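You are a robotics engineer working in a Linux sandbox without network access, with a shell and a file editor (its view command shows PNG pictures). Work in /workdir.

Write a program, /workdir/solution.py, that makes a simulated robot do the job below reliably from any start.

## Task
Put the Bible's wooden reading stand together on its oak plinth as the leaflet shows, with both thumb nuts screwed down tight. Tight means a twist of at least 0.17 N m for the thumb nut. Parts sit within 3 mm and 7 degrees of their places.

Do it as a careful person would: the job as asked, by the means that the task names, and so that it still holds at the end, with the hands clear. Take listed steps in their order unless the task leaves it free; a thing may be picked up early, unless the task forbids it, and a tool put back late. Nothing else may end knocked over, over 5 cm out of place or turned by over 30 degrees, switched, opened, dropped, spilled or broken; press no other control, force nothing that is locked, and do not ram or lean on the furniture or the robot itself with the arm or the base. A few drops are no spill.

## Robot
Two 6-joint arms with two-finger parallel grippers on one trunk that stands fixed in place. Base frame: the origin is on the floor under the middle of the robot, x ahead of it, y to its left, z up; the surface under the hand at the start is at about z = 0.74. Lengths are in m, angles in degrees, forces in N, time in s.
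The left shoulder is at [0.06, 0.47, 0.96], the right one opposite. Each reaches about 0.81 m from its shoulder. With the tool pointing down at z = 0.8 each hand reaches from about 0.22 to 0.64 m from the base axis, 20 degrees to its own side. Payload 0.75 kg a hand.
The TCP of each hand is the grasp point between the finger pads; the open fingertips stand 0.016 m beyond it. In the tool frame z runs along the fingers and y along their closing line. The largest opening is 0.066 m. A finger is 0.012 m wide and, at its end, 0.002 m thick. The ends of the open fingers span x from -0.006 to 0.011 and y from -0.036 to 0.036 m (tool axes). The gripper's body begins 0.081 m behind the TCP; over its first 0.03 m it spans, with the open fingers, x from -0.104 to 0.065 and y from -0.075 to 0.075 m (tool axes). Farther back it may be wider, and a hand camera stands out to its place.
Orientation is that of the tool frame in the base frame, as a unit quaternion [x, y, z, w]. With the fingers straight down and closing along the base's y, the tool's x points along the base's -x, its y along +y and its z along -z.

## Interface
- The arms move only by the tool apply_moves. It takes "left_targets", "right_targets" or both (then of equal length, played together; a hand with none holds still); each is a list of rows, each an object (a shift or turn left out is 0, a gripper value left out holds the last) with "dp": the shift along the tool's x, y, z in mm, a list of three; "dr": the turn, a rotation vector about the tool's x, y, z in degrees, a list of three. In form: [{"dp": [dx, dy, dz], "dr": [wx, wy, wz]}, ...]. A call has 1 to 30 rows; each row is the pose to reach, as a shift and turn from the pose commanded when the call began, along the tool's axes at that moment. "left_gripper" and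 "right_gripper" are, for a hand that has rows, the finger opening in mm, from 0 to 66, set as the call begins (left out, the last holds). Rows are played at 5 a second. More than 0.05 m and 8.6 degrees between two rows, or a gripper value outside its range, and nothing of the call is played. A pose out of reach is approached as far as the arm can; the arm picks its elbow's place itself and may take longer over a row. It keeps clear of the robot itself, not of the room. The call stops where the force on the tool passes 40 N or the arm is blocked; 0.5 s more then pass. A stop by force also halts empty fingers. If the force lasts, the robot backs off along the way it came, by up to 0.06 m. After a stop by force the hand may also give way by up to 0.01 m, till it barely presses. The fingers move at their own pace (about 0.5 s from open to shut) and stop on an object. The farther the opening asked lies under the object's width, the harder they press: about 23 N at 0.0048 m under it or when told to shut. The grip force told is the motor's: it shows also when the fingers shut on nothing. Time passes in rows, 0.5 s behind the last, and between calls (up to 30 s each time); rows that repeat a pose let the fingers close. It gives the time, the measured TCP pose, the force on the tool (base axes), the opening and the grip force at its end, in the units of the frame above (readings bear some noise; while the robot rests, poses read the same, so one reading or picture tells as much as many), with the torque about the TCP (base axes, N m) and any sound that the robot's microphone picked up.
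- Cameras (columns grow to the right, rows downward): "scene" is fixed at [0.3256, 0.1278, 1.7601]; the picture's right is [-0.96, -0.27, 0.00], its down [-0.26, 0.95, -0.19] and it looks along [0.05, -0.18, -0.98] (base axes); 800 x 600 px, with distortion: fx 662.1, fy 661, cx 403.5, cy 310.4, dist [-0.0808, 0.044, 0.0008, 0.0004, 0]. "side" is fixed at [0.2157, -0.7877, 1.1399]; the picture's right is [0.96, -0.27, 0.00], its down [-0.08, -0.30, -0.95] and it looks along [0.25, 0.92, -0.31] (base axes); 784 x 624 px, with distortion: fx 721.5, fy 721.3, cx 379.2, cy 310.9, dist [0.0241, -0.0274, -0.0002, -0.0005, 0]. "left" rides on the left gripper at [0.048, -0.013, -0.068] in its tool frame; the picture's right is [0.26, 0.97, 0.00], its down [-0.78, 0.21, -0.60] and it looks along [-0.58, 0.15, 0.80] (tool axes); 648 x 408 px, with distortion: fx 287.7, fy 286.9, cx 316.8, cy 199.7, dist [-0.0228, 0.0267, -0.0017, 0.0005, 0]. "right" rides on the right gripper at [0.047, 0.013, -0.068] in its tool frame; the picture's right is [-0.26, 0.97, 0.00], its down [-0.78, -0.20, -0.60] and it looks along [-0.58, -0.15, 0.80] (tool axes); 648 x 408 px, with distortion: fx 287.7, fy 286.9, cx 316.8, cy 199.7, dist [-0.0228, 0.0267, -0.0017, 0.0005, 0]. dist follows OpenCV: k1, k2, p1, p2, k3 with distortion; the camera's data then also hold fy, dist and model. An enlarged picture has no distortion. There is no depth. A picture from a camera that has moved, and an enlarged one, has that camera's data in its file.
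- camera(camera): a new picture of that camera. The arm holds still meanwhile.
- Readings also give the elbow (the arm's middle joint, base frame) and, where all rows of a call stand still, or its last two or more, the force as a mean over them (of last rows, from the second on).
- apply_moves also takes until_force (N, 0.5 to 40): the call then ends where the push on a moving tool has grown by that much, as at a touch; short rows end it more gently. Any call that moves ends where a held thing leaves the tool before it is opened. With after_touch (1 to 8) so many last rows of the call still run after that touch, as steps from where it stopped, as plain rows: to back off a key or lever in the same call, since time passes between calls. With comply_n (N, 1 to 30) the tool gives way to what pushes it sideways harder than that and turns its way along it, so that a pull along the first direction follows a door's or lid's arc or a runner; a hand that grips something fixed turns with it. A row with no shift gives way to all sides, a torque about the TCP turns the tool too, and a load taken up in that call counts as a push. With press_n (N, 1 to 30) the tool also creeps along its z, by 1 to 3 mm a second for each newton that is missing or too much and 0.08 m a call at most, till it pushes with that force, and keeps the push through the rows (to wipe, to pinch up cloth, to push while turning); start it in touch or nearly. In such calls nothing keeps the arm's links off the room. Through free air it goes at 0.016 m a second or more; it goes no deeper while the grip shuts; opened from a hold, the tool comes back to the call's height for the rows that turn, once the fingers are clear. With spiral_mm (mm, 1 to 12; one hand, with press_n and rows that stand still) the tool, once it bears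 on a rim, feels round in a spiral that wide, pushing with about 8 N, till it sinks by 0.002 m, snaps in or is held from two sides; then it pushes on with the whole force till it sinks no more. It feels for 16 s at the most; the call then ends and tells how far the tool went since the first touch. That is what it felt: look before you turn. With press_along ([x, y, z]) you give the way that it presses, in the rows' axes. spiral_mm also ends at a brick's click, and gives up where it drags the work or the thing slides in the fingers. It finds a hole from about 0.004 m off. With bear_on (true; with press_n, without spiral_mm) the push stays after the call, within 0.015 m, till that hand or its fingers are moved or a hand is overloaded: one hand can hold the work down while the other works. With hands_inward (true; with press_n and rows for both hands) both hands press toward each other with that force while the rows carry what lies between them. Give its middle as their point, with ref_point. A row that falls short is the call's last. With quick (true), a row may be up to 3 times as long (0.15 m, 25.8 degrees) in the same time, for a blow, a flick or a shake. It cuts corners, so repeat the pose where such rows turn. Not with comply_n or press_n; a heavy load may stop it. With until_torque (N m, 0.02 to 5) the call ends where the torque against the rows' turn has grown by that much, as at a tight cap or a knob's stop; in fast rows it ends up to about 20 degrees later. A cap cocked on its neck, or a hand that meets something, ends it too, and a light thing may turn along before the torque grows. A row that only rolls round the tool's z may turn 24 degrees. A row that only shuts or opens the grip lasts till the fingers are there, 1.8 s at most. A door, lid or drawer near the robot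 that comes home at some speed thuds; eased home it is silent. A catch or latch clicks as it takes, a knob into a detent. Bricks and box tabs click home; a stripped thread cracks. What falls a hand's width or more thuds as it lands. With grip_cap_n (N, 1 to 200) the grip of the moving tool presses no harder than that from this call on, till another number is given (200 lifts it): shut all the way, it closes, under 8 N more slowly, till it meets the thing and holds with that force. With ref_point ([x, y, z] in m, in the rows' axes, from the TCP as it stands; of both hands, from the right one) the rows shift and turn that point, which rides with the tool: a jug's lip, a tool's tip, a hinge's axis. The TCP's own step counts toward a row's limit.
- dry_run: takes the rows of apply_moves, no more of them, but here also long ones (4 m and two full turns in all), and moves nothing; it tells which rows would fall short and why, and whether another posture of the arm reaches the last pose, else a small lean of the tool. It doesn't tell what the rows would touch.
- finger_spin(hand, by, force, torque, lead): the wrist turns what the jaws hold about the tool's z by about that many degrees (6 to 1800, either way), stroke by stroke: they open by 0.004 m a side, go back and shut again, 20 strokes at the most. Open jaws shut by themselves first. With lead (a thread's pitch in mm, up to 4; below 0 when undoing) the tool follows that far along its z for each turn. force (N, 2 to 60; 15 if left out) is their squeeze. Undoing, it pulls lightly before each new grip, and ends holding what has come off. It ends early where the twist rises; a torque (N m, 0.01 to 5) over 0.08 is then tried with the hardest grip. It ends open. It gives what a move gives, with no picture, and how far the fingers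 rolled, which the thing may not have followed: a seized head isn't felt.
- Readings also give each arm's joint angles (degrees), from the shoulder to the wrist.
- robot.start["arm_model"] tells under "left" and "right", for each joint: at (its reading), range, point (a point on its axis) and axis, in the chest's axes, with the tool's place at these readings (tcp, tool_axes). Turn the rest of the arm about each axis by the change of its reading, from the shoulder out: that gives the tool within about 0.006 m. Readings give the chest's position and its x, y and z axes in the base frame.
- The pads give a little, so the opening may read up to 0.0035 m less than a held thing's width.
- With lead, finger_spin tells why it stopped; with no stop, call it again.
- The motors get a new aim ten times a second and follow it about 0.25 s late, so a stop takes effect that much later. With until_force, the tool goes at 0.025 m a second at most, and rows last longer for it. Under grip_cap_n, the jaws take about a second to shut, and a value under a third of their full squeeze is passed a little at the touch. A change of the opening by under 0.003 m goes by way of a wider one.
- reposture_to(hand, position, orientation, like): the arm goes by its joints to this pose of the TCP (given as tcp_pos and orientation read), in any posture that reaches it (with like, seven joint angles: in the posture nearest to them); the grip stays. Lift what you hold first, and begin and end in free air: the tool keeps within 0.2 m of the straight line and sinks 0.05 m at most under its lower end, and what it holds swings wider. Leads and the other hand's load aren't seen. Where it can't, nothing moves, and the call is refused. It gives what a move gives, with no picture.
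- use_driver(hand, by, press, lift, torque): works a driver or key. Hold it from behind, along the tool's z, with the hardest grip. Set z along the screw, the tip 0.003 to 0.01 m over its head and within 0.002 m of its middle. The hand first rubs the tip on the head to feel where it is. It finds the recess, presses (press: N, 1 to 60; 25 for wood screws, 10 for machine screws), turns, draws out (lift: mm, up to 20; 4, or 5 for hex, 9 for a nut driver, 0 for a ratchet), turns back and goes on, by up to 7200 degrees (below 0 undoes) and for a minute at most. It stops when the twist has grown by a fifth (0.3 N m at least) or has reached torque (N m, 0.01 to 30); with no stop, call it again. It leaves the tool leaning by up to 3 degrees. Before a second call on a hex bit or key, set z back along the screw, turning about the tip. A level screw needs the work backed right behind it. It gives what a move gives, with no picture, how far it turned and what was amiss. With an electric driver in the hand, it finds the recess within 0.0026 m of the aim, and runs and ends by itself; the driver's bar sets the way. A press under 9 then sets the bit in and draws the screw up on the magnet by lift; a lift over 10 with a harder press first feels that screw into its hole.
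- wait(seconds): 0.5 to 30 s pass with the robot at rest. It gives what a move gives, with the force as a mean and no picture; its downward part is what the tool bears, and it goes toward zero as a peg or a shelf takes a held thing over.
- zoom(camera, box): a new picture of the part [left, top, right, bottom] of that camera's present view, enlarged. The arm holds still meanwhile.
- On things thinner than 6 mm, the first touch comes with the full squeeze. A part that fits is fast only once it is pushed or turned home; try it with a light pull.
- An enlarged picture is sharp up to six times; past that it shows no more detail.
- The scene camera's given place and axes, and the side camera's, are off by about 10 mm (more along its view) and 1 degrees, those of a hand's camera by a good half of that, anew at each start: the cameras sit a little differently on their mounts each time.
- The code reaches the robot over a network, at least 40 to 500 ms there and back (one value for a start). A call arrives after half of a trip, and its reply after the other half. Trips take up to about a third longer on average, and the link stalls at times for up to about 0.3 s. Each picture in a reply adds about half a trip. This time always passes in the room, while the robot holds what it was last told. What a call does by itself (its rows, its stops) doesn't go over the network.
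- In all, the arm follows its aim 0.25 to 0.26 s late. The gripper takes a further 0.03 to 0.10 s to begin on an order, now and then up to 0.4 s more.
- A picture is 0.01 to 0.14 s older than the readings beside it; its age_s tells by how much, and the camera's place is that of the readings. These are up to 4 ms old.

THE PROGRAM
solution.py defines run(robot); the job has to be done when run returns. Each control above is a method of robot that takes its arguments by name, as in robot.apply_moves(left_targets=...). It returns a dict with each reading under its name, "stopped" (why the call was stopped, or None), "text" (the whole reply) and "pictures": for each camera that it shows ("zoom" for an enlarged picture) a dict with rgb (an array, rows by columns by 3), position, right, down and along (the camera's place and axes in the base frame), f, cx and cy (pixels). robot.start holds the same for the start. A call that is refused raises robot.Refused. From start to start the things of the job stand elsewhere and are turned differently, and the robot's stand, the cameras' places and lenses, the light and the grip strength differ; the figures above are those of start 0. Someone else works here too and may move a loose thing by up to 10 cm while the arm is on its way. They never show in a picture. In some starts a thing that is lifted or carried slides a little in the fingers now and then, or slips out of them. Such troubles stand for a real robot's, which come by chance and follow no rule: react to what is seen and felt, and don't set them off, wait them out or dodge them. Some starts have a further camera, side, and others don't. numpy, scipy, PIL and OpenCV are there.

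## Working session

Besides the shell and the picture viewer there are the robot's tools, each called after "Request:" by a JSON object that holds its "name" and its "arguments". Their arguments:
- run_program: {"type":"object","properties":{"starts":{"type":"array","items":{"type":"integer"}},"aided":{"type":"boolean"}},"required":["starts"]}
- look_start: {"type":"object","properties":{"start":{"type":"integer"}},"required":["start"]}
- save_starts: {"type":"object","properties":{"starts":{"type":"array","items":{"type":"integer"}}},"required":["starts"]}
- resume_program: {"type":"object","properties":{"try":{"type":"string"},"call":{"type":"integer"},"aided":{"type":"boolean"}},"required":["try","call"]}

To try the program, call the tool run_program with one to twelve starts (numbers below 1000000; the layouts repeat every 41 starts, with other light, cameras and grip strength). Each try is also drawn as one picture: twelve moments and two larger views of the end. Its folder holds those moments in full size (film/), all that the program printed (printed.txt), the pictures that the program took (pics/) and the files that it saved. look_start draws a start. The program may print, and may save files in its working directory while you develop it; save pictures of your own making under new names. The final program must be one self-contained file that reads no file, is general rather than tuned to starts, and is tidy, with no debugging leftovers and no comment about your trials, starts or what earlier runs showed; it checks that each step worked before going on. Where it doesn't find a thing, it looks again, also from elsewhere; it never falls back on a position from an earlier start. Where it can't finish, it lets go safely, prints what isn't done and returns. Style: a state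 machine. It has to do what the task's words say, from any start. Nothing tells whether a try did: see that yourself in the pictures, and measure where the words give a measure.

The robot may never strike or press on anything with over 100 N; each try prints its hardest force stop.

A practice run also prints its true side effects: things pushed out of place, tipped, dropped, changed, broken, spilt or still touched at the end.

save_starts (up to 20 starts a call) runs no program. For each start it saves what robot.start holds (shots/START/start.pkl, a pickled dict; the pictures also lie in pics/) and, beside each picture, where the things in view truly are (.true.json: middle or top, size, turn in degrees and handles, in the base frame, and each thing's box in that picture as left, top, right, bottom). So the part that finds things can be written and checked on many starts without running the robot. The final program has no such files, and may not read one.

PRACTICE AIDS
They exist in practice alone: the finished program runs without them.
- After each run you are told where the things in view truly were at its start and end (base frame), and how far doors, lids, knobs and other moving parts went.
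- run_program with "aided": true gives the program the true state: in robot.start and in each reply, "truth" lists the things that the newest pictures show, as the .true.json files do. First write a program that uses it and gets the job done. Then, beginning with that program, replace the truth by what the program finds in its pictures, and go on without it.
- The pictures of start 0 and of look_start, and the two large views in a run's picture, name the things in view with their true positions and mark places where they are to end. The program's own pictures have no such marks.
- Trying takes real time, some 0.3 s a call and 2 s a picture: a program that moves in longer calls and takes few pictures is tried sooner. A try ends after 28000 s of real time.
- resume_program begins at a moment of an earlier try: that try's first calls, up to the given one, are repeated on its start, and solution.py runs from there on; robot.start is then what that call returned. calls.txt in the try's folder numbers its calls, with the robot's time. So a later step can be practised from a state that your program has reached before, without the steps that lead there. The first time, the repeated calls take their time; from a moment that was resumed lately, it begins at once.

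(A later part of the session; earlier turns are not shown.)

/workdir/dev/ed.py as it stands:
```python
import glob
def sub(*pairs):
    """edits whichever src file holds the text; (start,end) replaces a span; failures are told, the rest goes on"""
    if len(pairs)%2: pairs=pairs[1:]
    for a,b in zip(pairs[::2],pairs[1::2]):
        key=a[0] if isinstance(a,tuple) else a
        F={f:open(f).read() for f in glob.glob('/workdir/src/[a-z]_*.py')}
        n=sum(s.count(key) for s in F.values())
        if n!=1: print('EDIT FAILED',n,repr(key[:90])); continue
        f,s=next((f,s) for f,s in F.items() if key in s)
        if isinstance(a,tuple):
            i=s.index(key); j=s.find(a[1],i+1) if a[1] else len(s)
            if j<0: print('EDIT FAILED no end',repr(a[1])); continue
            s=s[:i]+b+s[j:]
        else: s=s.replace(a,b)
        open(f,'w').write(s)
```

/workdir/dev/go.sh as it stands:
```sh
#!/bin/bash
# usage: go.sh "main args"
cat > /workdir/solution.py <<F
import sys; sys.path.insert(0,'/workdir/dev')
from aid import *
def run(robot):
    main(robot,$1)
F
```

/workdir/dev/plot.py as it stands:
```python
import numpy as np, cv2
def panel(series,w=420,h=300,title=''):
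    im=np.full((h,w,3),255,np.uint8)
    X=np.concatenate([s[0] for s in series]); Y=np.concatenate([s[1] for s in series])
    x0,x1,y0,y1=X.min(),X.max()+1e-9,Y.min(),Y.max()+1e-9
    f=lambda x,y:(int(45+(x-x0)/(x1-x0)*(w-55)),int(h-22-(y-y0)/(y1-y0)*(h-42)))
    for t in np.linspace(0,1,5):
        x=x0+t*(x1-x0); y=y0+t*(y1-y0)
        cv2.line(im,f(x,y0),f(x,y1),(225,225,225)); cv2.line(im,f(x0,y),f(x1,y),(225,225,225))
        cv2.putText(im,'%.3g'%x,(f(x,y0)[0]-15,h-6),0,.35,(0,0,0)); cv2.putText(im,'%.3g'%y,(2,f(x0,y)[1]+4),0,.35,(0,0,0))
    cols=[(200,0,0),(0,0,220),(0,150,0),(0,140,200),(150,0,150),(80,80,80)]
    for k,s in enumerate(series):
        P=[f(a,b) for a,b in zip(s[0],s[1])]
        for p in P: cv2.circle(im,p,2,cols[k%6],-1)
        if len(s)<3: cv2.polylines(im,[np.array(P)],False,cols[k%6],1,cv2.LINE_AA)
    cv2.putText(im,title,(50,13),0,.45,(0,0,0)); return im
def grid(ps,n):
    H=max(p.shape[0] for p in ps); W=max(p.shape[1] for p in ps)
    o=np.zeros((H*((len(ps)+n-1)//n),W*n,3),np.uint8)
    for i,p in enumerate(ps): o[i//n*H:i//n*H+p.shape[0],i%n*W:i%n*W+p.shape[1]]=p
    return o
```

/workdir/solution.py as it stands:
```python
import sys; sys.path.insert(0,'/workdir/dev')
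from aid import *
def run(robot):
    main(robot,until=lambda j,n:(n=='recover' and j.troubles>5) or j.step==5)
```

```bash
cd /workdir; cat src/h_plan.py
```

```text
# ---------------------------------------------------------------- planning

FINE, NEAR, ROOMY = 3 * MM, 8 * MM, 20 * MM
STAND_FRONT, STAND_TOP = 0.17, 0.835  # the robot's own stand
# One way to have a part in a hand; the tool's pose in the part's frame is way @ grasp.pose.
Hold = namedtuple("Hold", "cost arm grasp way")
# A hold, and what follows it: the goal's pose for the part, or the part's pose in the air and the next hold.
Plan = namedtuple("Plan", "cost hold pose taker")


def hand_points(opening):
    return np.vstack([finger_shape(opening).skin(6 * MM), PALM.skin(12 * MM)])


class Room:
    """The height of all that a hand has to keep clear of, with three widths of margin."""

    def __init__(self, world, without=(), hands=()):
        things = [thing for thing in world.things
                  if thing not in without and (thing.carrier in hands or not thing.held)]
        self.heights = np.maximum(world.clutter.heights, world.relief(things))
        self.heights[CELL_PLACES[..., 0] < STAND_FRONT] = STAND_TOP - TABLE
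        self.floor = world.clutter.floor
        for points in (carry(arm.pose, hand_points(arm.opening)) for arm in hands):
            np.maximum.at(self.heights, cells(points), points[:, 2] - TABLE)
        self.tops = {margin: TABLE + grown(self.heights, round(margin / CELL)) for margin in (FINE, NEAR, ROOMY)}

    def gap(self, points, margin):
        return float(np.min(points[:, 2] - self.tops[margin][cells(points)]))

    def clearance(self):
        """How far each cell of the table is from the nearest thing or edge."""
        return distances(~self.floor | (self.heights > 0))

    def roomy(self, pose, points):
        return self.gap(carry(pose, points), ROOMY) > ROOMY

    def crowding(self, pose, opening):
        """A cost for how near an open hand comes to things on its way in to a pose; infinite where it touches."""
        fingers, palm = finger_shape(opening).skin(6 * MM), PALM.skin(12 * MM)
        for back in (0, 0.02, 0.05):
            there = backed(pose, back)
            if self.gap(carry(there, fingers), FINE) < 1.2 * MM or self.gap(carry(there, palm), NEAR) < NEAR:
                return np.inf
        return float(np.clip(1 - self.gap(carry(pose, palm), ROOMY) / ROOMY, 0, 1.5))


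def strain(arm, *poses, least=7 * MM):
    """A cost for how near these poses take an arm to the ends of its joints; infinite beyond them."""
    cost = 0.0
    for pose in poses:
        joints, spare = arm.reach(pose)
        slacks = np.minimum(joints - LOWEST, HIGHEST - joints) * (1, 2.5, 1, 1, 1, 1)
        slack = min(slacks.min(), joints[4] - 8 * DEG)
        if spare < least or slack < 7 * DEG:
            return np.inf
        cost = max(cost, max(0, 35 * MM - spare) / (15 * MM) + max(0, 25 * DEG - slack) / (20 * DEG))
    return cost


def holds(arm, room, kind, pose, grasps=None, facing=None, least=7 * MM):
    """The ways in which an arm can have a part at a pose, the best first.

    Facing is what its camera should see, and least how much of its length it has to have to spare.
    """
    grasps = kind.grasps if grasps is None else grasps
    tools = pose @ np.array(kind.alike)[:, None] @ np.array([grasp.pose for grasp in grasps])
    wrists = tools[..., :3, 3] - HAND * tools[..., :3, 2]
    near = np.linalg.norm(wrists - arm.shoulder, axis=-1) < UPPER_ARM + FOREARM + 0.02
    found, slant = [], 0.88 if kind.axis is None else 0.6
    for i, k in np.argwhere(near & (tools[..., 2, 2] < -0.4) & (np.abs(tools[..., 2, 1]) < slant)):
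        tool, grasp = tools[i, k], grasps[k]
        cost = strain(arm, tool, raised(tool, kind.joint.entry + 0.025), backed(tool, 0.06), least=least)
        if cost < np.inf:
            cost += room.crowding(tool, grasp.opening) + grasp.cost + 3 * abs(tool[2, 1]) + 1 + tool[2, 2]
        if facing is not None:
            cost += 0.6 * (1 + tool[:3, 0] @ (facing - tool[:3, 3]) / max(0.08, length(facing - tool[:3, 3])))
        if cost < np.inf:
            found.append(Hold(cost, arm, grasp, kind.alike[i]))
    return sorted(found, key=lambda hold: hold.cost)


def first_holds(world, part, without=()):
    """The hold that a part is in, or those in which it can be taken; cramped ones where there are no others."""
    if part.held:
        return [Hold(0.0, part.carrier, part.carrier.grasp.moved_to(inverse(part.local)), np.eye(4))]
    world.clutter.heights[footprint(part.points(), 10 * MM)] = 0
    room = Room(world, without=[part, *without])
    for grasps in (part.kind.grasps, part.kind.cramped_grasps):
        found = [hold for arm in world.arms for hold in holds(arm, room, part.kind, part.pose, grasps)]
        if found:
            break
    return sorted(found, key=lambda hold: hold.cost)


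def least_cost(options, otherwise=100):
    return min((option.cost for option in options), default=otherwise)


def hands_clear(giver, taker):
    """Whether two holds on one part leave both hands room, also as they open and draw back."""
    relative = inverse(giver.way @ giver.grasp.pose) @ taker.way @ taker.grasp.pose
    if relative[2, 2] > np.cos(35 * DEG) or length(carry(relative, -0.09 * EZ) + 0.09 * EZ) < 0.1:
        return False
    if PALM.distance(carry(relative, PALM.skin(12 * MM))) < 14 * MM:
        return False
    for first, second, placing in ((giver, taker, relative), (taker, giver, inverse(relative))):
        shut = finger_shape(first.grasp.width)
        for opening, back in ((second.grasp.width, 0), (second.grasp.opening, 0), (second.grasp.opening, 0.02)):
            points = carry(backed(placing, back), finger_shape(opening).skin(6 * MM))
            if shut.distance(points) < 4 * MM or PALM.distance(points) < 12 * MM:
                return False
    return True


def meeting(room, kind, giver, taker):
    """A cost and a pose for a part in the air at which both hands can have it."""
    tools = {hold.arm.side: hold.way @ hold.grasp.pose for hold in (giver, taker)}
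    leftward = unit(tools[-1][:3, 2] - tools[1][:3, 2])
    up = -tools[1][:3, 2] - tools[-1][:3, 2]
    up = unit(up) if length(up) > 0.1 else across(leftward)[0]
    local = frame(np.array([np.cross(leftward, up), leftward, up]).T, (tools[1][:3, 3] + tools[-1][:3, 3]) / 2)
    points = np.vstack([kind.shape.skin(8 * MM)] + [carry(backed(tool, back), hand_points(WIDE))
                                                    for tool in tools.values() for back in (0, 0.045, 0.09)])
    options = itertools.product((0, 25, -25, 50, -50, 80, -80, 120, -120, 180), (0, 20, -20), (0, 20, -20),
                                (0.4, 0.34, 0.28), (0.88, 0.93, 0.98, 1.03))
    rated = sorted((abs(pitch) / 50 + (abs(yaw) + abs(bank)) / 40 + 6 * (0.4 - x) + 6 * (z - 0.88),
                    pitch, yaw, bank, x, z) for pitch, yaw, bank, x, z in options)
    best = np.inf, None
    for cost, pitch, yaw, bank, x, z in rated[:400]:
        if cost >= best[0]:
            break
        pose = frame(about_z(yaw * DEG) @ about_y(-pitch * DEG) @ turn(EX * bank * DEG), (x, 0, z)) @ inverse(local)
        for hold in (giver, taker):
            tool = pose @ tools[hold.arm.side]
            cost += strain(hold.arm, tool, backed(tool, 0.1)) if cost < best[0] else 0
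        if cost < best[0] and room.roomy(pose, points):
            best = cost, pose
    return best


class Router:
    """Plans how a part gets from one of several holds to its goal, through the other hand where need be."""

    def __init__(self, world, thing, goal):
        self.world, self.kind, self.goal = world, thing.kind, goal
        self.room, self.held = Room(world, without=[thing]), thing.held
        self.facing = world.all(plinth_kind)[0].pose[:3, 3]

    def endings(self, arm, grasps, drop=0.0):
        """For each grasp, the best hold with which the arm can put the part at the goal, or this little over it."""
        if self.kind is nut_kind:
            grasps = [grasp for grasp in grasps if grasp.pose[2, 2] < -np.cos(10 * DEG)]
        goal = raised(self.goal, drop)
        found = holds(arm, self.room, self.kind, goal, grasps, self.facing, 22 * MM) if grasps else []
        return {hold.grasp: hold for hold in reversed(found)}

    def direct(self, starts):
        plans = []
        for arm in self.world.arms:
            grasps = list(dict.fromkeys(hold.grasp for hold in starts if hold.arm is arm))
            ends = self.endings(arm, grasps, 3 * MM * self.held)
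            plans += [Plan(hold.cost + ends[hold.grasp].cost, hold, ends[hold.grasp].way, None)
                      for hold in starts if hold.arm is arm and hold.grasp in ends]
        return min(plans, key=lambda plan: plan.cost, default=None)

    def passing(self, starts, takers, budget=6000):
        """The cheapest way from one of the starts to one of the takers, whose cost is that of all that follows."""
        starts = list({(hold.arm, hold.grasp): hold for hold in reversed(starts)}.values())
        pairs = sorted(((start, taker) for start in starts for taker in takers if taker.arm is not start.arm),
                       key=lambda pair: pair[0].cost + pair[1].cost)
        best = Plan(np.inf, None, None, None)
        for start, taker in pairs[:budget]:
            if start.cost + taker.cost + 1 >= best.cost:
                break
            giver = start._replace(way=np.eye(4))
            for way in self.kind.alike[::max(1, len(self.kind.alike) // 16) | 1]:
                if hands_clear(giver, taker._replace(way=way)):
                    cost, pose = meeting(self.room, self.kind, giver, taker._replace(way=way))
                    if start.cost + taker.cost + cost < best.cost:
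                        best = Plan(start.cost + taker.cost + cost, start, pose, taker._replace(way=way))
                    if cost < 1:
                        break
        return best if best.hold else None

    def plan(self, starts, passes=2):
        direct = self.direct(starts)
        if not passes or (direct and direct.cost < starts[0].cost + 6):
            return direct
        ends = [self.endings(arm, self.kind.grasps, 1.5 * MM * self.held) for arm in self.world.arms]
        ends = [hold for each in ends for hold in each.values()]
        single = self.passing(starts, ends)
        if direct and (not single or direct.cost < single.cost + 3):
            return direct
        if single or passes < 2:
            return single
        middles = [Hold(grasp.cost, arm, grasp, np.eye(4)) for arm in self.world.arms
                   for grasp in sorted(self.kind.grasps, key=lambda grasp: grasp.cost)[::3]]
        onward = (self.passing([middle], ends, 12) for middle in middles)
        return self.passing(starts, [plan.hold._replace(cost=plan.cost) for plan in onward if plan])

    def righting(self, starts):
        """A way for a thumb nut that is upside down into a hand that can then set it down upright."""
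        return self.passing(starts, [Hold(0.0, arm, nut_kind.grasps[0], np.eye(4)) for arm in self.world.arms])


def resting_place(world, thing, starts, keep_free):
    """A plan and a free place on the table to lay a part down at; at worst it is set down as it is."""
    nearest = max(thing.kind.rests, key=lambda rest: rest[2, :3] @ thing.pose[2, :3])
    options = [(nut_kind.rests[0], 2 * MM)] * (thing.kind is nut_kind) + [(nearest, 2 * MM)]
    if thing.held:
        hand = carry(thing.carrier.pose, hand_points(thing.carrier.grasp.opening))
        lowest = thing.points()[:, 2].min()
        options += [(nearest, 7 * MM), (frame(thing.pose[:3, :3], EZ * (thing.pose[2, 3] - lowest)),
                                        max(0, lowest - hand[:, 2].min()) + NEAR + MM)]
    found = (free_spot(world, thing, rest, drop, starts, keep_free) for rest, drop in options)
    return next((each for each in found if each[0]), (None, None))


def free_spot(world, thing, rest, drop, starts, keep_free):
    """A plan and a place, handy for the right arm, at which a part can rest in this way, let go that far over it."""
    room = Room(world, without=[thing])
    clearance = np.minimum(room.clearance(), distances(keep_free) + 12 * MM) * ~keep_free
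    places = CELL_PLACES[90:280:8, 140:560:8].reshape(-1, 2)
    options = []
    for arm in {hold.arm for hold in starts}:
        ranges = [np.linalg.norm(places - each.shoulder[:2], axis=1) for each in (world.right, arm)]
        costs = (40 * np.maximum(ranges[0] - 0.5, 0) + 40 * np.maximum(0.33 - ranges[0], 0)
                 + 20 * np.maximum(ranges[1] - 0.54, 0) + 2 * np.linalg.norm(places - thing.pose[:2, 3], axis=1))
        for yaw in np.arange(0, 180, 30) * DEG if thing.kind is not nut_kind else [0]:
            outline = carry(spin(EZ, yaw) @ rest, thing.shape.skin(12 * MM))[:, None, :2]
            spare = clearance[cells(places + outline)].min(1)
            marks = np.where(spare > 10 * MM, costs + 150 * np.maximum(0.028 - spare, 0), np.inf)
            options += [(marks[k], arm, flat_pose(*places[k], TABLE, yaw) @ rest)
                        for k in np.argsort(marks)[:24:3] if marks[k] < np.inf]
    plain = [grasp for grasp in thing.kind.grasps if grasp.cost < 0.8 and thing.kind is not side_kind]
    best = np.inf, None, None
    for cost, arm, pose in sorted(options, key=lambda option: option[0]):
        if cost >= best[0] - starts[0].cost:
            break
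        cost += least_cost(holds(world.right, room, thing.kind, pose, plain), 6) if plain else 0
        mine = [hold for hold in starts if hold.arm is arm]
        ends = holds(arm, room, thing.kind, raised(pose, drop), list(dict.fromkeys(hold.grasp for hold in mine))[:24])
        ends = {hold.grasp: hold for hold in reversed(ends)}
        for hold in mine:
            if hold.grasp in ends and cost + hold.cost + ends[hold.grasp].cost < best[0]:
                total = cost + hold.cost + ends[hold.grasp].cost
                best = total, Plan(total, hold, ends[hold.grasp].way, None), pose
    return best[1:]


def stretch(arm, plinth):
    """How far out an arm has to work, fingers down, on a plinth at this pose."""
    spots = [(x, y, 0) for x, y in STUDS] + [(x, y + dy, 0) for x, y in SLOTS for dy in (0, 45)]
    return np.linalg.norm(carry(plinth, np.array(spots) * MM)[:, :2] - arm.shoulder[:2], axis=1).max()


def way_of_plinth(world):
    """A hold and the poses by which to slide the plinth into the right arm's reach, and the floor that takes."""
    arm, plinth = world.right, world.all(plinth_kind)[0]
    loose = [thing for thing in world.things if thing.carrier in (None, plinth) and thing.kind in NEEDED]
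    room = Room(world, without=loose)
    clearance = room.clearance()
    outline = plinth.points(10 * MM)
    outline = outline[outline[:, 2] < TABLE + 2 * MM]
    at_start = clearance[cells(outline)].min()

    def swept(corners):
        return np.vstack([np.linspace(a, b, 2 + int(length(b - a) / 0.008)) for a, b in zip(corners, corners[1:])])

    def passable(steps):
        needed = np.minimum(0.02, at_start + 0.2 * np.linalg.norm(steps, axis=1)) - 3 * MM
        return np.all(clearance[cells(outline + steps[:, None])].min(0) > needed)

    moves = [np.array([x, y, 0]) for x in np.arange(-0.28, 0.05, 0.01) for y in np.arange(-0.32, 0.1, 0.01)]
    moves = [move for move in moves if clearance[cells(outline + move)].min() > 0.017]
    costs = [100 * max(0, stretch(arm, shift(*move) @ plinth.pose) - 0.535) + 3 * length(move)
             + 30 * max(0, 0.035 - clearance[cells(outline + move)].min()) for move in moves]
    starts = holds(arm, room, plinth_kind, plinth.pose)
    for k in np.argsort(costs)[:300]:
        for via in (moves[k] / 2, moves[k] * (0.7, 0.2, 0), moves[k] * EX, moves[k] * EY):
            steps = swept([ORIGIN, via, moves[k]])
            if not passable(steps):
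                continue
            poses = [shift(*move) @ plinth.pose for move in (via, moves[k])]
            for hold in starts:
                tools = [shift(*step) @ plinth.pose @ hold.grasp.pose for step in steps[::4]]
                if strain(arm, *tools) + sum(room.crowding(tool, hold.grasp.opening) for tool in tools) < np.inf:
                    floor = footprint((outline + steps[:, None]).reshape(-1, 3), 0.02)
                    return hold, poses, floor | footprint(outline + moves[k], 0.035)
    return None


def way_of_block(world, block):
    """A peg, a hold on it and the pose to which to draw it so that the parts block trails after it, if there is room."""
    room, riders = Room(world, without=[block, *world.riders(block)]), world.riders(block)
    for peg in sorted((thing for thing in riders if thing.kind is peg_kind), key=lambda thing: thing.pose[0, 3]):
        move = shift(*0.03 * unit((peg.pose - block.pose)[:3, 3] * (1, 1, 0)))
        low = [hold for hold in first_holds(world, peg) if carry(hold.grasp.pose, PADS)[2] < 0.04]
        if low and room.clearance()[cells(carry(move, block.points()))].min() > 4 * MM:
            return peg, low[0], [move @ peg.pose]
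    return None
```

```bash
cd /workdir; cat src/i_moves.py; cat dev/aid.py
```

```text
# ------------------------------------------------------------------- moves

class Trouble(Exception):
    """A step did not come out as it should."""


class Hands:
    """The moves of the job, each guided by the hand's camera and checked."""

    def __init__(self, world):
        self.world = world

    def gripped(self, arm):
        """Whether the fingers have shut on something of the width that their grasp is meant for."""
        return -5 * MM < arm.opening - arm.grasp.width < 3.5 * MM

    def expect(self, arm, stopped=None):
        load = self.world.load(arm)
        if load and arm.opening < 3 * MM:
            raise Trouble(f"the {load.kind.name} has left the {arm.name} hand")
        if stopped:
            raise Trouble(f"the {arm.name} arm was {stopped}")

    def move(self, arm, pose, pace=0.5, **options):
        self.expect(arm, arm.move(pose, pace, **options))

    def see(self, arm, thing, above=False, again=False):
        """Looks at a thing. One that has been seen just before may now be out of sight, but not gainsaid."""
        self.world.look(arm, thing, above)
        shown = any(each.shown for each in [thing] + self.world.riders(thing))
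        likely = not thing.gainsaid or (thing.held and thing.colour > 0.6)
        if not (shown or thing.carrier is arm or (again and likely)):
            raise Trouble(f"the {arm.name} camera does not show the {thing.kind.name} where it should be")

    def travel(self, arm, target, opening=None, stay_up=False):
        """Goes to a pose: up till there is room, across, and down."""
        world, load = self.world, self.world.load(arm)
        room = Room(world, hands=[world.other(arm)])
        points = hand_points(max(arm.opening, opening or 0))
        if load:
            points = np.vstack([points, carry(load.local, load.shape.skin(8 * MM))])

        def above(pose):
            heights = [raised(pose, height) for height in np.arange(0, 0.3, 0.01)]
            return next((each for each in heights if room.roomy(each, points)), pose)

        def clear(joints):
            return room.gap(carry(arm.pose_at(joints), points), ROOMY) > 0.8 * ROOMY

        rise, end = above(arm.pose), above(target)
        first, last = arm.joints_for(rise), arm.joints_for(end)
        count = 2 + int(np.abs(last - first)[:5].max() / (1.5 * DEG) + abs(last - first)[5] / (8 * DEG))
        crossing, up = np.linspace(first, last, count), np.array([0, -1, 0, 0, 1, 0]) * DEG
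        lifts = np.array([next((lift for lift in range(30) if clear(joints + lift * up)), 30) for joints in crossing])
        offsets = np.abs(np.subtract.outer(np.arange(count), np.arange(count)))
        lifts = (lifts - np.maximum(offsets - 3, 0)).max(1)
        if apart(arm.pose, arm.pose_at(first + lifts[0] * up))[0] > 5 * MM:
            self.expect(arm, arm.follow(arm.straight(rise) + [first + lifts[0] * up], 0.6))
        self.expect(arm, arm.follow(crossing + np.outer(lifts, up), 0.8 if load else 1.0, opening=opening))
        if apart(arm.pose, target)[0] > 8 * MM and not stay_up:
            self.move(arm, target, 0.6)

    def retire(self, arm):
        """Takes an empty hand out of the way and out of sight; one with a load only rises clear."""
        if self.world.load(arm):
            self.travel(arm, arm.pose, stay_up=True)
        elif apart(arm.pose, arm.rest)[0] > 0.03:
            self.travel(arm, arm.rest)

    def clear_away(self):
        for arm in self.world.arms:
            self.retire(arm)

    def home_in(self, arm, pose):
        """Goes the last millimetres to a pose, but does not stay pressing on what the fingertips meet."""
        for back in (4 * MM, MM, 0, 0):
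            if arm.borne or (not back and apart(arm.pose, pose)[0] < 1.8 * MM):
                break
            self.expect(arm, arm.play([arm.joints_for(backed(pose, back))] * 2))
        if arm.borne:
            self.expect(arm, arm.play([arm.joints_for(raised(arm.pose, MM))] * 2, 0))

    def approach(self, thing, hold, distance=0.06):
        """Brings the open hand in front of a hold on a thing, and looks at it."""
        world, arm = self.world, hold.arm
        self.travel(arm, backed(thing.pose @ hold.way @ hold.grasp.pose, distance), hold.grasp.opening)
        if thing.kind is nut_kind and not thing.held:
            world.look(arm, thing)
            if not Finder(world, world.view, arm).prove(thing):
                raise Trouble("no thumb nut is where one seemed to be")
        self.see(arm, thing, thing.kind.seen_from_above, again=thing.held)

    def close_on(self, thing, hold):
        """Goes in to a hold on a thing and shuts the hand; gives the thing's pose in the hand."""
        arm, tool = hold.arm, hold.way @ hold.grasp.pose
        self.move(arm, backed(thing.pose @ tool, 0.022), 0.4)
        self.see(arm, thing, again=True)
        self.move(arm, backed(thing.pose @ tool, 0.008), 0.4)
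        self.home_in(arm, thing.pose @ tool)
        if apart(arm.pose, thing.pose @ tool)[0] > 6 * MM:
            raise Trouble(f"the {arm.name} hand does not get to the {thing.kind.name}")
        arm.grasp = hold.grasp
        arm.grip(0)
        if not self.gripped(arm):
            raise Trouble(f"the {arm.name} hand has not got the {thing.kind.name}")
        off = inverse(thing.pose @ tool) @ arm.pose
        return inverse(hold.grasp.pose @ frame(turn(turn_vector(off[:3, :3]) * EY), off[:3, 3] * (1, 0, 1)))

    def ease(self, arm):
        """Takes the push off whatever the hand bears on."""
        arm.play([arm.joints] * 2, 0)

    def let_go(self, arm, back=0.05):
        self.ease(arm)
        arm.grip(arm.grasp.opening)
        arm.grasp = None
        self.move(arm, backed(arm.pose, back), 0.3)

    def pick(self, thing, hold):
        local = self.close_on(thing, hold)
        thing.carrier, thing.local, thing.freedom = hold.arm, local, IN_HAND
        self.move(hold.arm, raised(hold.arm.pose, thing.kind.joint.entry + 0.015), 0.2)
        self.see(hold.arm, thing)

    def hand_over(self, thing, pose, taker):
        giver = thing.carrier
        self.travel(giver, pose @ inverse(thing.local))
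        self.see(giver, thing)
        self.approach(thing, taker, 0.08)
        local = self.close_on(thing, taker)
        thing.carrier, thing.local = taker.arm, local
        self.let_go(giver, 0.09)
        taker.arm.grip(0)
        self.expect(taker.arm)
        self.retire(giver)
        self.see(taker.arm, thing)

    def lower(self, thing, goal, heights, learn=0.0):
        """Leads a held part through these heights over its goal; tells at what height it ended."""
        arm = thing.carrier
        path = [arm.joints_for(raised(goal, height) @ inverse(thing.local)) for height in heights]
        self.expect(arm, arm.play(path + path[-1:], learn))
        return thing.pose[2, 3] - goal[2, 3]

    def lay_down(self, thing, goal):
        arm = thing.carrier
        self.travel(arm, raised(goal, 0.02) @ inverse(thing.local))
        self.see(arm, thing)
        self.lower(thing, goal, (0.012, 0.008), 0.6)
        for height in np.arange(4, -12, -3) * MM:
            if self.lower(thing, goal, [height]) > height + 3 * MM:
                break
        flat = flat_pose(*thing.pose[:2, 3], goal[2, 3], heading((thing.pose @ inverse(goal))[:3, 0]))
        thing.carrier, thing.local, thing.freedom = None, flat @ frame(goal[:3, :3]), ON_TABLE
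        self.let_go(arm)
        self.see(arm, thing)

    def insert(self, thing, plinth, seat):
        """Puts a held part down into its seat on the plinth, and tries anew where it does not go in."""
        arm, joint = thing.carrier, thing.kind.joint
        self.travel(arm, raised(plinth.pose @ seat, joint.entry + 0.02) @ inverse(thing.local))
        self.see(arm, plinth, thing.kind.seen_from_above)
        first = thing.local
        for count, aim in enumerate(joint.aims):
            self.move(arm, raised(plinth.pose @ seat, joint.entry + 0.009) @ inverse(thing.local), 0.3)
            self.see(arm, plinth, thing.kind.seen_from_above, again=True)
            if count:
                self.check_hold(thing, first)
            goal = plinth.pose @ shift(*aim) @ seat
            for height in (6, 4.5, 3, 2.5, 2, 2):
                self.lower(thing, goal, [joint.entry + height * MM], 0.6)
                if height <= 3 and length(thing.pose[:2, 3] - goal[:2, 3]) < 0.7 * MM:
                    break
            sunk = self.sink(thing, goal, count < joint.spirals)
            lift = goal[2, 3] + joint.entry + 0.009 - thing.pose[2, 3]
            if sunk and length((thing.pose - goal)[:2, 3]) < joint.play and self.sits(thing, goal):
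                return
            self.move(arm, raised(arm.pose, lift), 0.25)
            self.check_hold(thing, first)
        raise Trouble(f"the {thing.kind.name} does not go into its place")

    def sits(self, thing, goal):
        """Tells whether a part that has sunk is in its seat. One that has turned in the fingers is set straight."""
        arm, joint = thing.carrier, thing.kind.joint
        for straightened in (False, True):
            self.world.find_in_hand(arm, self.world.hand_view(arm))
            x, y, height = (thing.pose - goal)[:3, 3]
            rise = (thing.points(8 * MM) - carry(goal, thing.shape.skin(8 * MM)))[:, 2].max()
            if rise < joint.home + 3 * MM and misfit(thing, shift(x, y) @ goal) < 1.6:
                return True
            if straightened or height > joint.home + 2 * MM:
                return False
            self.lower(thing, shift(x, y) @ goal, np.linspace(height + MM, -3.5 * MM, 6))

    def check_hold(self, thing, before):
        slid, turned = apart(shift(*PADS), thing.local @ inverse(before) @ shift(*PADS))
        if slid > 6 * MM or turned > 8 * DEG:
            raise Trouble(f"the {thing.kind.name} has slid in the fingers")

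    def sink(self, thing, goal, feel):
        """Lowers a part from just over its seat, and may feel it in from the rim; tells whether it went in."""
        joint = thing.kind.joint
        for top in np.arange(joint.entry + 2 * MM, 0, -joint.stride):
            bottom = max(top - joint.stride, -2.5 * MM)
            height = self.lower(thing, goal, np.linspace(top, bottom, 4)[1:])
            entered = height < joint.entry - 7 * MM
            if height > max(bottom + joint.lag + entered * 3 * MM, joint.home):
                if feel:
                    self.lower(thing, goal, [height - MM])
                    thing.carrier.feel_in(7, 3.5)
                    self.expect(thing.carrier)
                return thing.pose[2, 3] - goal[2, 3] < joint.home
        return self.lower(thing, goal, (-3 * MM, -4.5 * MM)) < joint.home

    def slide(self, handle, hold, poses):
        """Draws a holder over the table by its own end or by a part in it, and that through these poses."""
        arm, tool, holder = hold.arm, hold.way @ hold.grasp.pose, handle.carrier or handle
        self.retire(self.world.other(arm))
        self.approach(handle, hold)
        self.close_on(handle, hold)
        height = arm.pose[2, 3]
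        for pose in poses:
            target = pose @ tool
            target[2, 3] = height
            start, count = arm.pose, 1 + int(apart(arm.pose, target)[0] / 0.05)
            for k in range(count):
                before = arm.pose
                self.move(arm, between(start, target, (k + 1) / count), 0.25)
                holder.put(shift(*(arm.pose - before)[:2, 3]) @ holder.pose)
                self.see(arm, holder, above=True)
        self.let_go(arm)
        self.see(arm, holder, above=True)

    def screw(self, arm, nut, seat):
        """Turns a nut that sits on its stud down stroke by stroke; gives the twist that it ends with."""
        grasp, plinth = nut_kind.grasps[0], nut.carrier
        start, end = 165 * DEG * arm.side, -165 * DEG * arm.side
        nut.local, twist = raised(seat, max(0.0, nut.local[2, 3] - seat[2, 3])), 0.0
        for stroke in range(12):
            self.expect(arm, arm.roll(start))
            if stroke % 2 == 0:
                self.see(arm, nut)
            height = max(0.0, nut.local[2, 3] - seat[2, 3])
            centred = frame(DOWN, (plinth.pose @ raised(seat, height) @ grasp.pose)[:3, 3])
            joints = np.r_[arm.joints_for(centred)[:5], start]
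            for _ in range(3):
                if apart(arm.pose, arm.pose_at(joints))[0] > 1.5 * MM:
                    self.expect(arm, arm.play([joints] * 2))
            arm.grasp = grasp
            arm.grip(0)
            if not self.gripped(arm):
                raise Trouble("the fingers do not find the thumb nut")
            step = (23 if height > 4 * MM else 12) * DEG
            if arm.roll(end, 0.9 * MM, step, until_torque=0.16) or arm.twist > 0.28:
                twist = max(twist, self.tighten(arm, end))
            if not self.gripped(arm):
                raise Trouble("the thumb nut has slipped from the fingers")
            nut.local = raised(nut.local, -min(0.9 * MM, height))
            arm.grip(0.036)
            if twist > TIGHT + 0.04:
                break
        self.let_go(arm, 0.03)
        return twist

    def tighten(self, arm, end):
        """Turns on in small steps till the twist is ample or the pads slip; gives the most that it reached."""
        readings, peak = [0.0], 0.0
        while peak < AMPLE and len(readings) < 26 and abs(arm.joints[5]) < abs(end) + 8 * DEG and self.gripped(arm):
            arm.roll(arm.command[5] - arm.side * (3 if readings[-1] < 0.05 else 1.2) * DEG)
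            readings.append(arm.twist)
            peak = max(peak, np.mean(readings[-2:]))
        return peak - WRIST_FRICTION


# Twists in N m: what the job asks, the reading to stop at, and the wrist's own share in it.
TIGHT, AMPLE, WRIST_FRICTION = 0.17, 0.37, 0.06


def misfit(thing, goal):
    """How far a part is from its goal, with 1 for 3 mm or 5 degrees."""
    off, middle, axis = inverse(goal) @ thing.pose, thing.shape.skin().mean(0), thing.kind.axis
    if axis is None:
        angle = min(apart(way, off)[1] for way in thing.kind.alike)
    else:
        cosine = axis @ off[:3, :3] @ axis
        angle = np.arccos(np.clip(abs(cosine) if thing.kind is rail_kind else cosine, -1, 1))
    return max(length(carry(off, middle) - middle) / (3 * MM), angle / (5 * DEG))
from lib import *
import time,gzip,io,traceback
KINDS=[plinth_kind,ledge_kind,nut_kind,side_kind,rail_kind,peg_kind,block_kind,cradle_kind]
SHAPES=[k.shape for k in KINDS]+[PALM,LINK]
TN={plinth_kind:'oak plinth'}
AB={plinth_kind:'PL',ledge_kind:'le',nut_kind:'nu',side_kind:'si',rail_kind:'ra',peg_kind:'pe',block_kind:'BL',cradle_kind:'CR'}
SHOTS=[]; LOG=[None]; PICS=[True]
def log(*a):
    if LOG[0] is None: LOG[0]=open('log.txt','a')
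    print(*a,file=LOG[0],flush=True)
class Counted:
    def __init__(s,robot,n=0): s.r=robot; s.n=n; s.start=robot.start; s.Refused=robot.Refused; s.truth=robot.start.get('truth'); s.t=robot.start.get('time_s',0)
    def __getattr__(s,k):
        f=getattr(s.r,k)
        def g(**a):
            s.n+=1
            try: r=f(**a)
            except s.Refused as e: log('   #%d REFUSED'%s.n,k,e); raise
            if r.get('truth'): s.truth=r['truth']
            if k in('camera','zoom'): SHOTS.append(r['pictures'])
            s.t=r.get('time_s',s.t)
            if k not in('camera','zoom'):
                h=[x for x in('left','right') if x+'_targets' in a or a.get('hand')==x]
                extra=[l for l in r['text'].split('\n') if not l.startswith(('left_','right_','chest','time_s','truth')) and l.strip() and 'allow a turn' not in l and 'stops so far' not in l]
                o=' '.join('%s %s F%s o%.1f'%(x[0],(np.array(r[x+'_tcp_pos'])/MM).round(1),np.round(r[x+'_wrist_force']).astype(int),r[x+'_opening']/MM)+(' tz%.2f'%r[x+'_wrist_torque'][2]) for x in h)
                log('   #%d %.0fs'%(s.n,s.t),'n%d'%len(a.get(h[0]+'_targets',[])) if h else '',o,*['%s=%s'%(q,np.round(v,2)) for q,v in a.items() if not q.endswith('targets') and q!='hand'],' | '.join(extra).replace('; the commanded pose is now the measured one','')[:260])
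            return r
        return g
def mid(kind):
    p=np.vstack([s[-1] for s in kind.shape.solids]); return (p.min(0)+p.max(0))/2
def true_of(w,t):
    c=carry(t.pose,mid(t.kind)); T=[x for x in (w.robot.truth or []) if x['name']==TN.get(t.kind,t.kind.name)]
    if T:
        x=min(T,key=lambda x:length(c-x['centre'])); return x,(c-x['centre'])/MM
    return None,None
def tell(w,t):
    o='%s%d:%.2f/%.1f'%(AB[t.kind],t.seen,t.support,t.colour); x,d=true_of(w,t)
    if x: o+='(%.0f %.0f %.0f)'%tuple(d)
    return o
_look=World.look
def look(w,arm,target=None,*a,**k):
    SHOTS.clear(); before=dumps(w,(w,arm,target,a,k),True) if PICS[0] else None
    t0=time.time(); r=_look(w,arm,target,*a,**k); n=w.robot.n
    if PICS[0]: pickle.dump((before,[{c:dict(p,rgb=cv2.imencode('.png',p['rgb'],[16,1])[1]) for c,p in x.items()} for x in SHOTS],w.robot.truth),open('K%04d.pk'%n,'wb'))
    if PICS[0]:
        for i,s in enumerate(w.sights): cv2.imwrite('L%04d%s.jpg'%(n,'' if i==0 else 'z'),overlay(*s,S=1.5 if i==0 else 1.2),[1,80])
    log('  L%d'%n,arm.name[0] if arm else 'S','ok' if r else 'NO','%.1fs'%(time.time()-t0),' '.join(tell(w,t) for t in w.things if t.seen>5 or t is target),*['HOLD '+desc(inverse(t.local)) for t in w.things if t.carrier is arm and arm])
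    return r
World.look=look
_match=World.match
def match(w,arm,views,*a):
    global fit
    _fit=fit.__globals__['fit']
    def spy(sights,*b): w.sights=sights; return _fit(sights,*b)
    fit.__globals__['fit']=spy
    try: return _match(w,arm,views,*a)
    finally: _fit.__globals__['fit']=_fit
World.match=match
def dumps(w,what,slim=False):
    class P(pickle.Pickler):
        def persistent_id(s,o):
            if o is w.robot: return 'robot'
            if isinstance(o,Shape): return 's%d'%SHAPES.index(o) if o in SHAPES else None
            if isinstance(o,Kind): return 'k%d'%KINDS.index(o)
            if isinstance(o,np.ndarray) and o.ndim>=2 and o.shape[:2] in((600,800),(408,648)): return 'none'
            if isinstance(o,dict) and 'pictures' in o and o['pictures']: return 'empty'
            if slim and isinstance(o,Clutter): return 'none'
    sights=w.__dict__.pop('sights',None); f=io.BytesIO(); P(f).dump(what); w.sights=sights
    return gzip.compress(f.getvalue(),1)
def loads(robot,data):
    class U(pickle.Unpickler):
        def persistent_load(s,k): return robot if k=='robot' else None if k in('none','empty') else (SHAPES if k[0]=='s' else KINDS)[int(k[1:])]
        def find_class(s,m,n): return KeyError if n=='Refused' else super().find_class(m,n)
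    return U(io.BytesIO(gzip.decompress(data))).load()
def save(job,name,state): open(name+'.ck','wb').write(dumps(job.world,(job,job.world.robot.n,state)))
def relook(run,n,go=True):
    before,shots,tr=pickle.load(open(sorted(glob.glob('/workdir/runs/%s*/K%04d.pk'%(run,n)))[0],'rb'))
    class R:
        Refused=KeyError; truth=tr
        def camera(s,**k): return {'pictures':{c:dict(p,rgb=cv2.imdecode(p['rgb'],1)) for c,p in shots.pop(0).items()}}
        zoom=camera
    r=R(); r.n=n; w,arm,target,a,k=loads(r,before); PICS[0]=False; LOG[0]=sys.stdout
    if arm and not hasattr(arm,'told_mount'): arm.told_mount=inverse(arm.read)@camera_pose(shots[0][arm.name])
    if go: w.look(arm,target,*a,**k)
    return w,arm,target
def restore(robot,f):
    robot=Counted(robot)
    job,robot.n,state=loads(robot,open(glob.glob('/workdir/runs/%s*/c%04d*.ck'%(f[0],f[1]))[0],'rb').read())
    st=robot.start; robot.start=dict(st,pictures=pickle.load(open('/workdir/shots/0/start.pkl','rb'))['pictures']); fresh=Job(robot); robot.start=st
    for a in fresh.world.arms: a.told_mount=nominal_mount(a.side)
    for a,b in((job,fresh),(job.world,fresh.world),(job.hands,fresh.hands),*zip(job.world.arms,fresh.world.arms)):
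        for k,v in b.__dict__.items(): a.__dict__.setdefault(k,v)
    for arm in job.world.arms:
        if arm.reply is None: arm.reply=robot.start
        if arm.name+'_tcp_pos' in robot.start and length(arm.read[:3,3]-robot.start[arm.name+'_tcp_pos'])>.006: print('ARM DIFFERS'); arm.take(robot.start); arm.forget_command()
    return job,state
def hd(h):
    return '%s[%s t%d c%.1f]'%(h.arm.name[0],' '.join('%d'%x for x in carry(h.grasp.pose,(.0035,0,.008))/MM),np.degrees(np.arccos(-h.grasp.pose[2,2])),h.cost)
class Halt(BaseException): pass
def instrument(job,until,most):
    count=[0]; T0=time.time()
    def wrap_state(name):
        f=getattr(Job,name)
        def g(self):
            w=self.world; n=w.robot.n
            if name not in('route','choose','check','report') and not glob.glob('c%04d*'%n): save(self,'c%04d_%s'%(n,name),name)
            o='== #%d %.0fs/%.0fs %s %s'%(n,w.robot.t,time.time()-T0,name,AB[self.part.kind] if self.part else '')
            if name=='approach': o+=' '+hd(self.plan.hold)
            if name=='hand_over': o+=' '+hd(self.plan.taker)+' at '+desc(self.plan.pose)
            log(o); count[0]+=1
            if until(self,name) or count[0]>most: print('HALT',o); raise Halt
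            try: return f(self)
            except (Trouble,w.robot.Refused) as e: log('!! #%d TROUBLE'%w.robot.n,e); print('#%d %s:'%(w.robot.n,name),end=' '); raise
        g.__name__=name; setattr(Job,name,g)
    for name in STATES:
        if hasattr(Job,name): wrap_state(name)
STATES='unblock withdraw approach wake survey make_way slide choose route pick hand_over lay_down insert screw check inspect recover give_up report reseat search trace'.split()
def main(robot,resume=None,skip=(),until=lambda job,name:False,most=400,state=None,pics=True):
    PICS[0]=pics
    if resume: job,st=restore(robot,resume)
    else: job,st=Job(Counted(robot)),'wake'
    for k in skip: job.seated[k]=Thing(STEPS[k][0],np.eye(4))
    instrument(job,until,most)
    try: job.run(getattr(job,state or st))
    except Halt: pass
    return job
def err(arm,T): d=difference(arm.pose,T); return '%s %s F%s o%.1f'%((d[:3]/MM).round(1),(d[3:]/DEG).round(1),arm.reply[arm.name+'_wrist_force'],arm.opening/MM)
_sink=Hands.sink
def sink(self,thing,goal,*b):
    a=(thing.pose-goal)[:3,3]/MM; r=_sink(self,thing,goal,*b); log('  SINK #%d'%self.world.robot.n,AB[thing.kind],r,a.round(1),((thing.pose-goal)[:3,3]/MM).round(1)); return r
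Hands.sink=sink
_fih=World.find_in_hand
def fih(w,arm,view):
    t=w.load(arm); a=t.local; _fih(w,arm,view); d=difference(t.local,a); x,e=true_of(w,t)
    log('  FIH #%d'%w.robot.n,AB[t.kind],(d[:3]/MM).round(1),(d[3:]/DEG).round(1),'err',e.round(0) if x else '')
World.find_in_hand=fih
_sits=Hands.sits
def sits(self,thing,goal):
    n=self.world.robot.n; r=_sits(self,thing,goal); log('  SITS #%d'%self.world.robot.n,AB[thing.kind],r,'straightened' if self.world.robot.n>n+1 else '',((thing.pose-goal)[:3,3]/MM).round(1)); return r
Hands.sits=sits
```

```bash
cd /workdir/dev; cat > /tmp/e.py <<'E'
from ed import sub
sub('''    """A peg, a hold on it and the pose to which to draw it so that the parts block trails after it, if there is room."""''','''    """A peg, a hold on it and the pose to draw it to, so that the parts block trails after it, if there is room."""''')
E
./py /tmp/e.py; sed -i "s/reseat search trace'/reseat search trace draw_near'/" aid.py; awk 'length>120{print FILENAME": "FNR}' ../src/*.py; ls ../runs/048_start81/*.ck | tail -20; ls ../runs/048_start40/*.ck | tail; cat lib.py | head -20; grep -n "==" ../runs/048_start81/log.txt | tail -30
```

```text
../runs/048_start81/c0181_screw.ck
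../runs/048_start81/c0221_approach.ck
../runs/048_start81/c0225_pick.ck
../runs/048_start81/c0233_insert.ck
../runs/048_start81/c0247_screw.ck
../runs/048_start81/c0295_approach.ck
../runs/048_start81/c0301_pick.ck
../runs/048_start81/c0309_hand_over.ck
../runs/048_start81/c0328_insert.ck
../runs/048_start81/c0350_unblock.ck
../runs/048_start81/c0352_search.ck
../runs/048_start81/c0358_make_way.ck
../runs/048_start81/c0359_search.ck
../runs/048_start81/c0365_make_way.ck
../runs/048_start81/c0366_search.ck
../runs/048_start81/c0372_make_way.ck
../runs/048_start81/c0373_search.ck
../runs/048_start81/c0379_make_way.ck
../runs/048_start81/c0380_search.ck
../runs/048_start81/c0386_make_way.ck
../runs/048_start40/c0397_recover.ck
../runs/048_start40/c0399_trace.ck
../runs/048_start40/c0400_search.ck
../runs/048_start40/c0406_make_way.ck
../runs/048_start40/c0411_pick.ck
../runs/048_start40/c0413_recover.ck
../runs/048_start40/c0415_trace.ck
../runs/048_start40/c0416_search.ck
../runs/048_start40/c0422_make_way.ck
../runs/048_start40/c0425_unblock.ck
import glob,pickle,sys,os
sys.path.insert(0,'/workdir/dev')
exec(''.join(open(f).read() for f in sorted(glob.glob('/workdir/src/[a-z]_*.py'))))
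from plot import panel,grid
np.set_printoptions(precision=3,suppress=True,linewidth=200)
def overlay(view,bodies,S=2,peaks=True,crop=False,gamma=.8):
    im=cv2.resize((255*(view.rgb[:,:,::-1]/255)**gamma).astype(np.uint8),None,fx=S,fy=S,interpolation=cv2.INTER_CUBIC)
    e=Edges(view,bodies,[],4)
    ag=(e.strengths*np.exp(-.5*(e.offsets/1.5)**2)).max(1) if len(e.points) else []
    for p,a in zip(e.pixels,ag):
        q=((p+.5)*S-.5)*16
        cv2.circle(im,(int(q[0]),int(q[1])),18,(255,60,0) if a>.4 else (0,0,255),-1,cv2.LINE_AA,4)
    if crop and len(e.points):
        lo=np.maximum((e.pixels.min(0)-15)*S,0).astype(int); hi=((e.pixels.max(0)+15)*S).astype(int); im=im[lo[1]:hi[1],lo[0]:hi[0]]
    return im
def load(f): return pickle.load(open(f,'rb'))[0]
def desc(T): return 'p%s r%s'%((T[:3,3]*1000).round(1),(turn_vector(T[:3,:3])/DEG).round(2))
def loadpng(f):
    import json
    p=json.load(open(f[:-4]+'.json')); p['rgb']=cv2.imread(f)[:,:,::-1]; return p
406:== #365 563s/562s route si
407:== #365 563s/562s unblock si
409:== #365 563s/562s recover si
410:== #365 563s/562s trace si
411:== #366 563s/573s search si
417:== #372 563s/597s make_way si
418:== #372 563s/597s choose si
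419:== #372 563s/597s route si
420:== #372 563s/597s unblock si
421:== #372 563s/598s route si
422:== #372 563s/598s unblock si
424:== #372 563s/598s recover si
425:== #372 563s/598s trace si
426:== #373 563s/612s search si
432:== #379 563s/640s make_way si
433:== #379 563s/640s choose si
434:== #379 563s/640s route si
435:== #379 563s/640s unblock si
436:== #379 563s/640s route si
437:== #379 563s/640s unblock si
439:== #379 563s/640s recover si
440:== #379 563s/640s trace si
441:== #380 563s/651s search si
447:== #386 563s/680s make_way si
448:== #386 563s/680s choose si
449:== #386 563s/680s route si
450:== #386 563s/680s unblock si
451:== #386 563s/680s route si
452:== #386 563s/681s unblock si
454:== #386 563s/681s recover si
```

```bash
cd /workdir/dev; ./go.sh "until=lambda j,n:n=='recover' and j.troubles>4"
```

```text
(no output)
```

Request:
{"name": "run_program", "arguments": {"starts": [40,81], "aided": true}}

```text
start 40: the program ran to its end; ended at 1043 s after 674 calls; force stops 0; side effects: none; picture: runs/049_start40/film.png
truly, at the start (base frame, m): oak plinth middle [0.601, -0.222, 0.762], turned -88.0 degrees; notched side middle [0.649, 0.132, 0.816], turned -79.0 degrees; page peg middle [0.608, 0.19, 0.775], turned -79.0 degrees; notched side middle [0.66, 0.073, 0.816], turned -79.0 degrees; page peg middle [0.663, 0.201, 0.775], turned -79.0 degrees; round rail middle [0.423, 0.118, 0.76], turned -91.0 degrees; round rail middle [0.471, 0.117, 0.76], turned -91.0 degrees; round rail middle [0.355, 0.108, 0.748], turned -86.0 degrees; ledge bar middle [0.465, -0.188, 0.747], turned -83.0 degrees; thumb nut middle [0.396, -0.119, 0.747], turned -169.0 degrees; thumb nut middle [0.396, -0.285, 0.747], turned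 151.0 degrees; bread table middle [0.44, 0.51, 0.758], turned -94.0 degrees; lampstand middle [0.44, 0.44, 0.767], turned -84.0 degrees; tabernacle base middle [0.595, 0.537, 0.749], turned -90.0 degrees; basin foot middle [0.44, 0.375, 0.754], turned -90.0 degrees; tin lid middle [0.665, -0.44, 0.749], turned 90.0 degrees
truly, at the end (base frame, m): oak plinth middle [0.467, -0.298, 0.762], turned -90.0 degrees; notched side middle [0.488, -0.213, 0.817], turned -90.0 degrees; page peg middle [0.41, -0.256, 0.79], turned 150.0 degrees; notched side middle [0.488, -0.383, 0.817], turned -90.0 degrees; page peg middle [0.41, -0.34, 0.79], turned 46.0 degrees; round rail middle [0.493, -0.297, 0.829], turned -90.0 degrees; round rail middle [0.459, -0.298, 0.795], turned -90.0 degrees; round rail middle [0.527, -0.298, 0.863], turned -90.0 degrees; ledge bar middle [0.409, -0.298, 0.766], turned 90.0 degrees; thumb nut middle [0.409, -0.196, 0.78], turned 110.0 degrees; thumb nut middle [0.409, -0.4, 0.78], turned -174.0 degrees; bread table middle [0.44, 0.51, 0.758], turned -94.0 degrees; lampstand middle [0.44, 0.44, 0.767], turned -84.0 degrees; basin foot middle [0.44, 0.375, 0.754], turned -90.0 degrees; tabernacle base middle [0.595, 0.537, 0.749], turned -90.0 degrees; bronze altar middle [0.403, 0.309, 0.758], turned -97.0 degrees
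The thumb nut is tight at 0.34 N m.
The thumb nut is tight at 0.34 N m.
The reading stand is together.

start 81: the program ran to its end; ended at 1063 s after 672 calls; force stops 0; side effects: none; picture: runs/049_start81/film.png
truly, at the start (base frame, m): oak plinth middle [0.601, -0.222, 0.762], turned -88.0 degrees; notched side middle [0.649, 0.132, 0.816], turned -79.0 degrees; page peg middle [0.608, 0.19, 0.775], turned -79.0 degrees; notched side middle [0.66, 0.073, 0.816], turned -79.0 degrees; page peg middle [0.663, 0.201, 0.775], turned -79.0 degrees; round rail middle [0.423, 0.118, 0.76], turned -91.0 degrees; round rail middle [0.471, 0.117, 0.76], turned -91.0 degrees; round rail middle [0.355, 0.108, 0.748], turned -86.0 degrees; ledge bar middle [0.465, -0.188, 0.747], turned -83.0 degrees; thumb nut middle [0.396, -0.119, 0.747], turned -169.0 degrees; thumb nut middle [0.396, -0.285, 0.747], turned 151.0 degrees; bread table middle [0.44, 0.51, 0.758], turned -94.0 degrees; lampstand middle [0.44, 0.44, 0.767], turned -84.0 degrees; tabernacle base middle [0.595, 0.537, 0.749], turned -90.0 degrees; basin foot middle [0.44, 0.375, 0.754], turned -90.0 degrees
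truly, at the end (base frame, m): oak plinth middle [0.463, -0.304, 0.762], turned -90.0 degrees; notched side middle [0.484, -0.218, 0.817], turned -91.0 degrees; page peg middle [0.405, -0.262, 0.79], turned 119.0 degrees; notched side middle [0.483, -0.388, 0.817], turned -91.0 degrees; page peg middle [0.404, -0.346, 0.79], turned 44.0 degrees; round rail middle [0.488, -0.304, 0.829], turned 90.0 degrees; round rail middle [0.454, -0.303, 0.795], turned 90.0 degrees; round rail middle [0.522, -0.303, 0.863], turned -91.0 degrees; ledge bar middle [0.405, -0.304, 0.766], turned 90.0 degrees; thumb nut middle [0.406, -0.201, 0.78], turned 103.0 degrees; thumb nut middle [0.404, -0.405, 0.78], turned 143.0 degrees; bread table middle [0.44, 0.51, 0.758], turned -94.0 degrees; lampstand middle [0.44, 0.44, 0.767], turned -84.0 degrees; basin foot middle [0.44, 0.375, 0.754], turned -90.0 degrees; bronze altar middle [0.403, 0.309, 0.758], turned -97.0 degrees; tabernacle base middle [0.595, 0.537, 0.749], turned -90.0 degrees
The thumb nut is tight at 0.35 N m.
The thumb nut is tight at 0.32 N m.
The reading stand is together.
```

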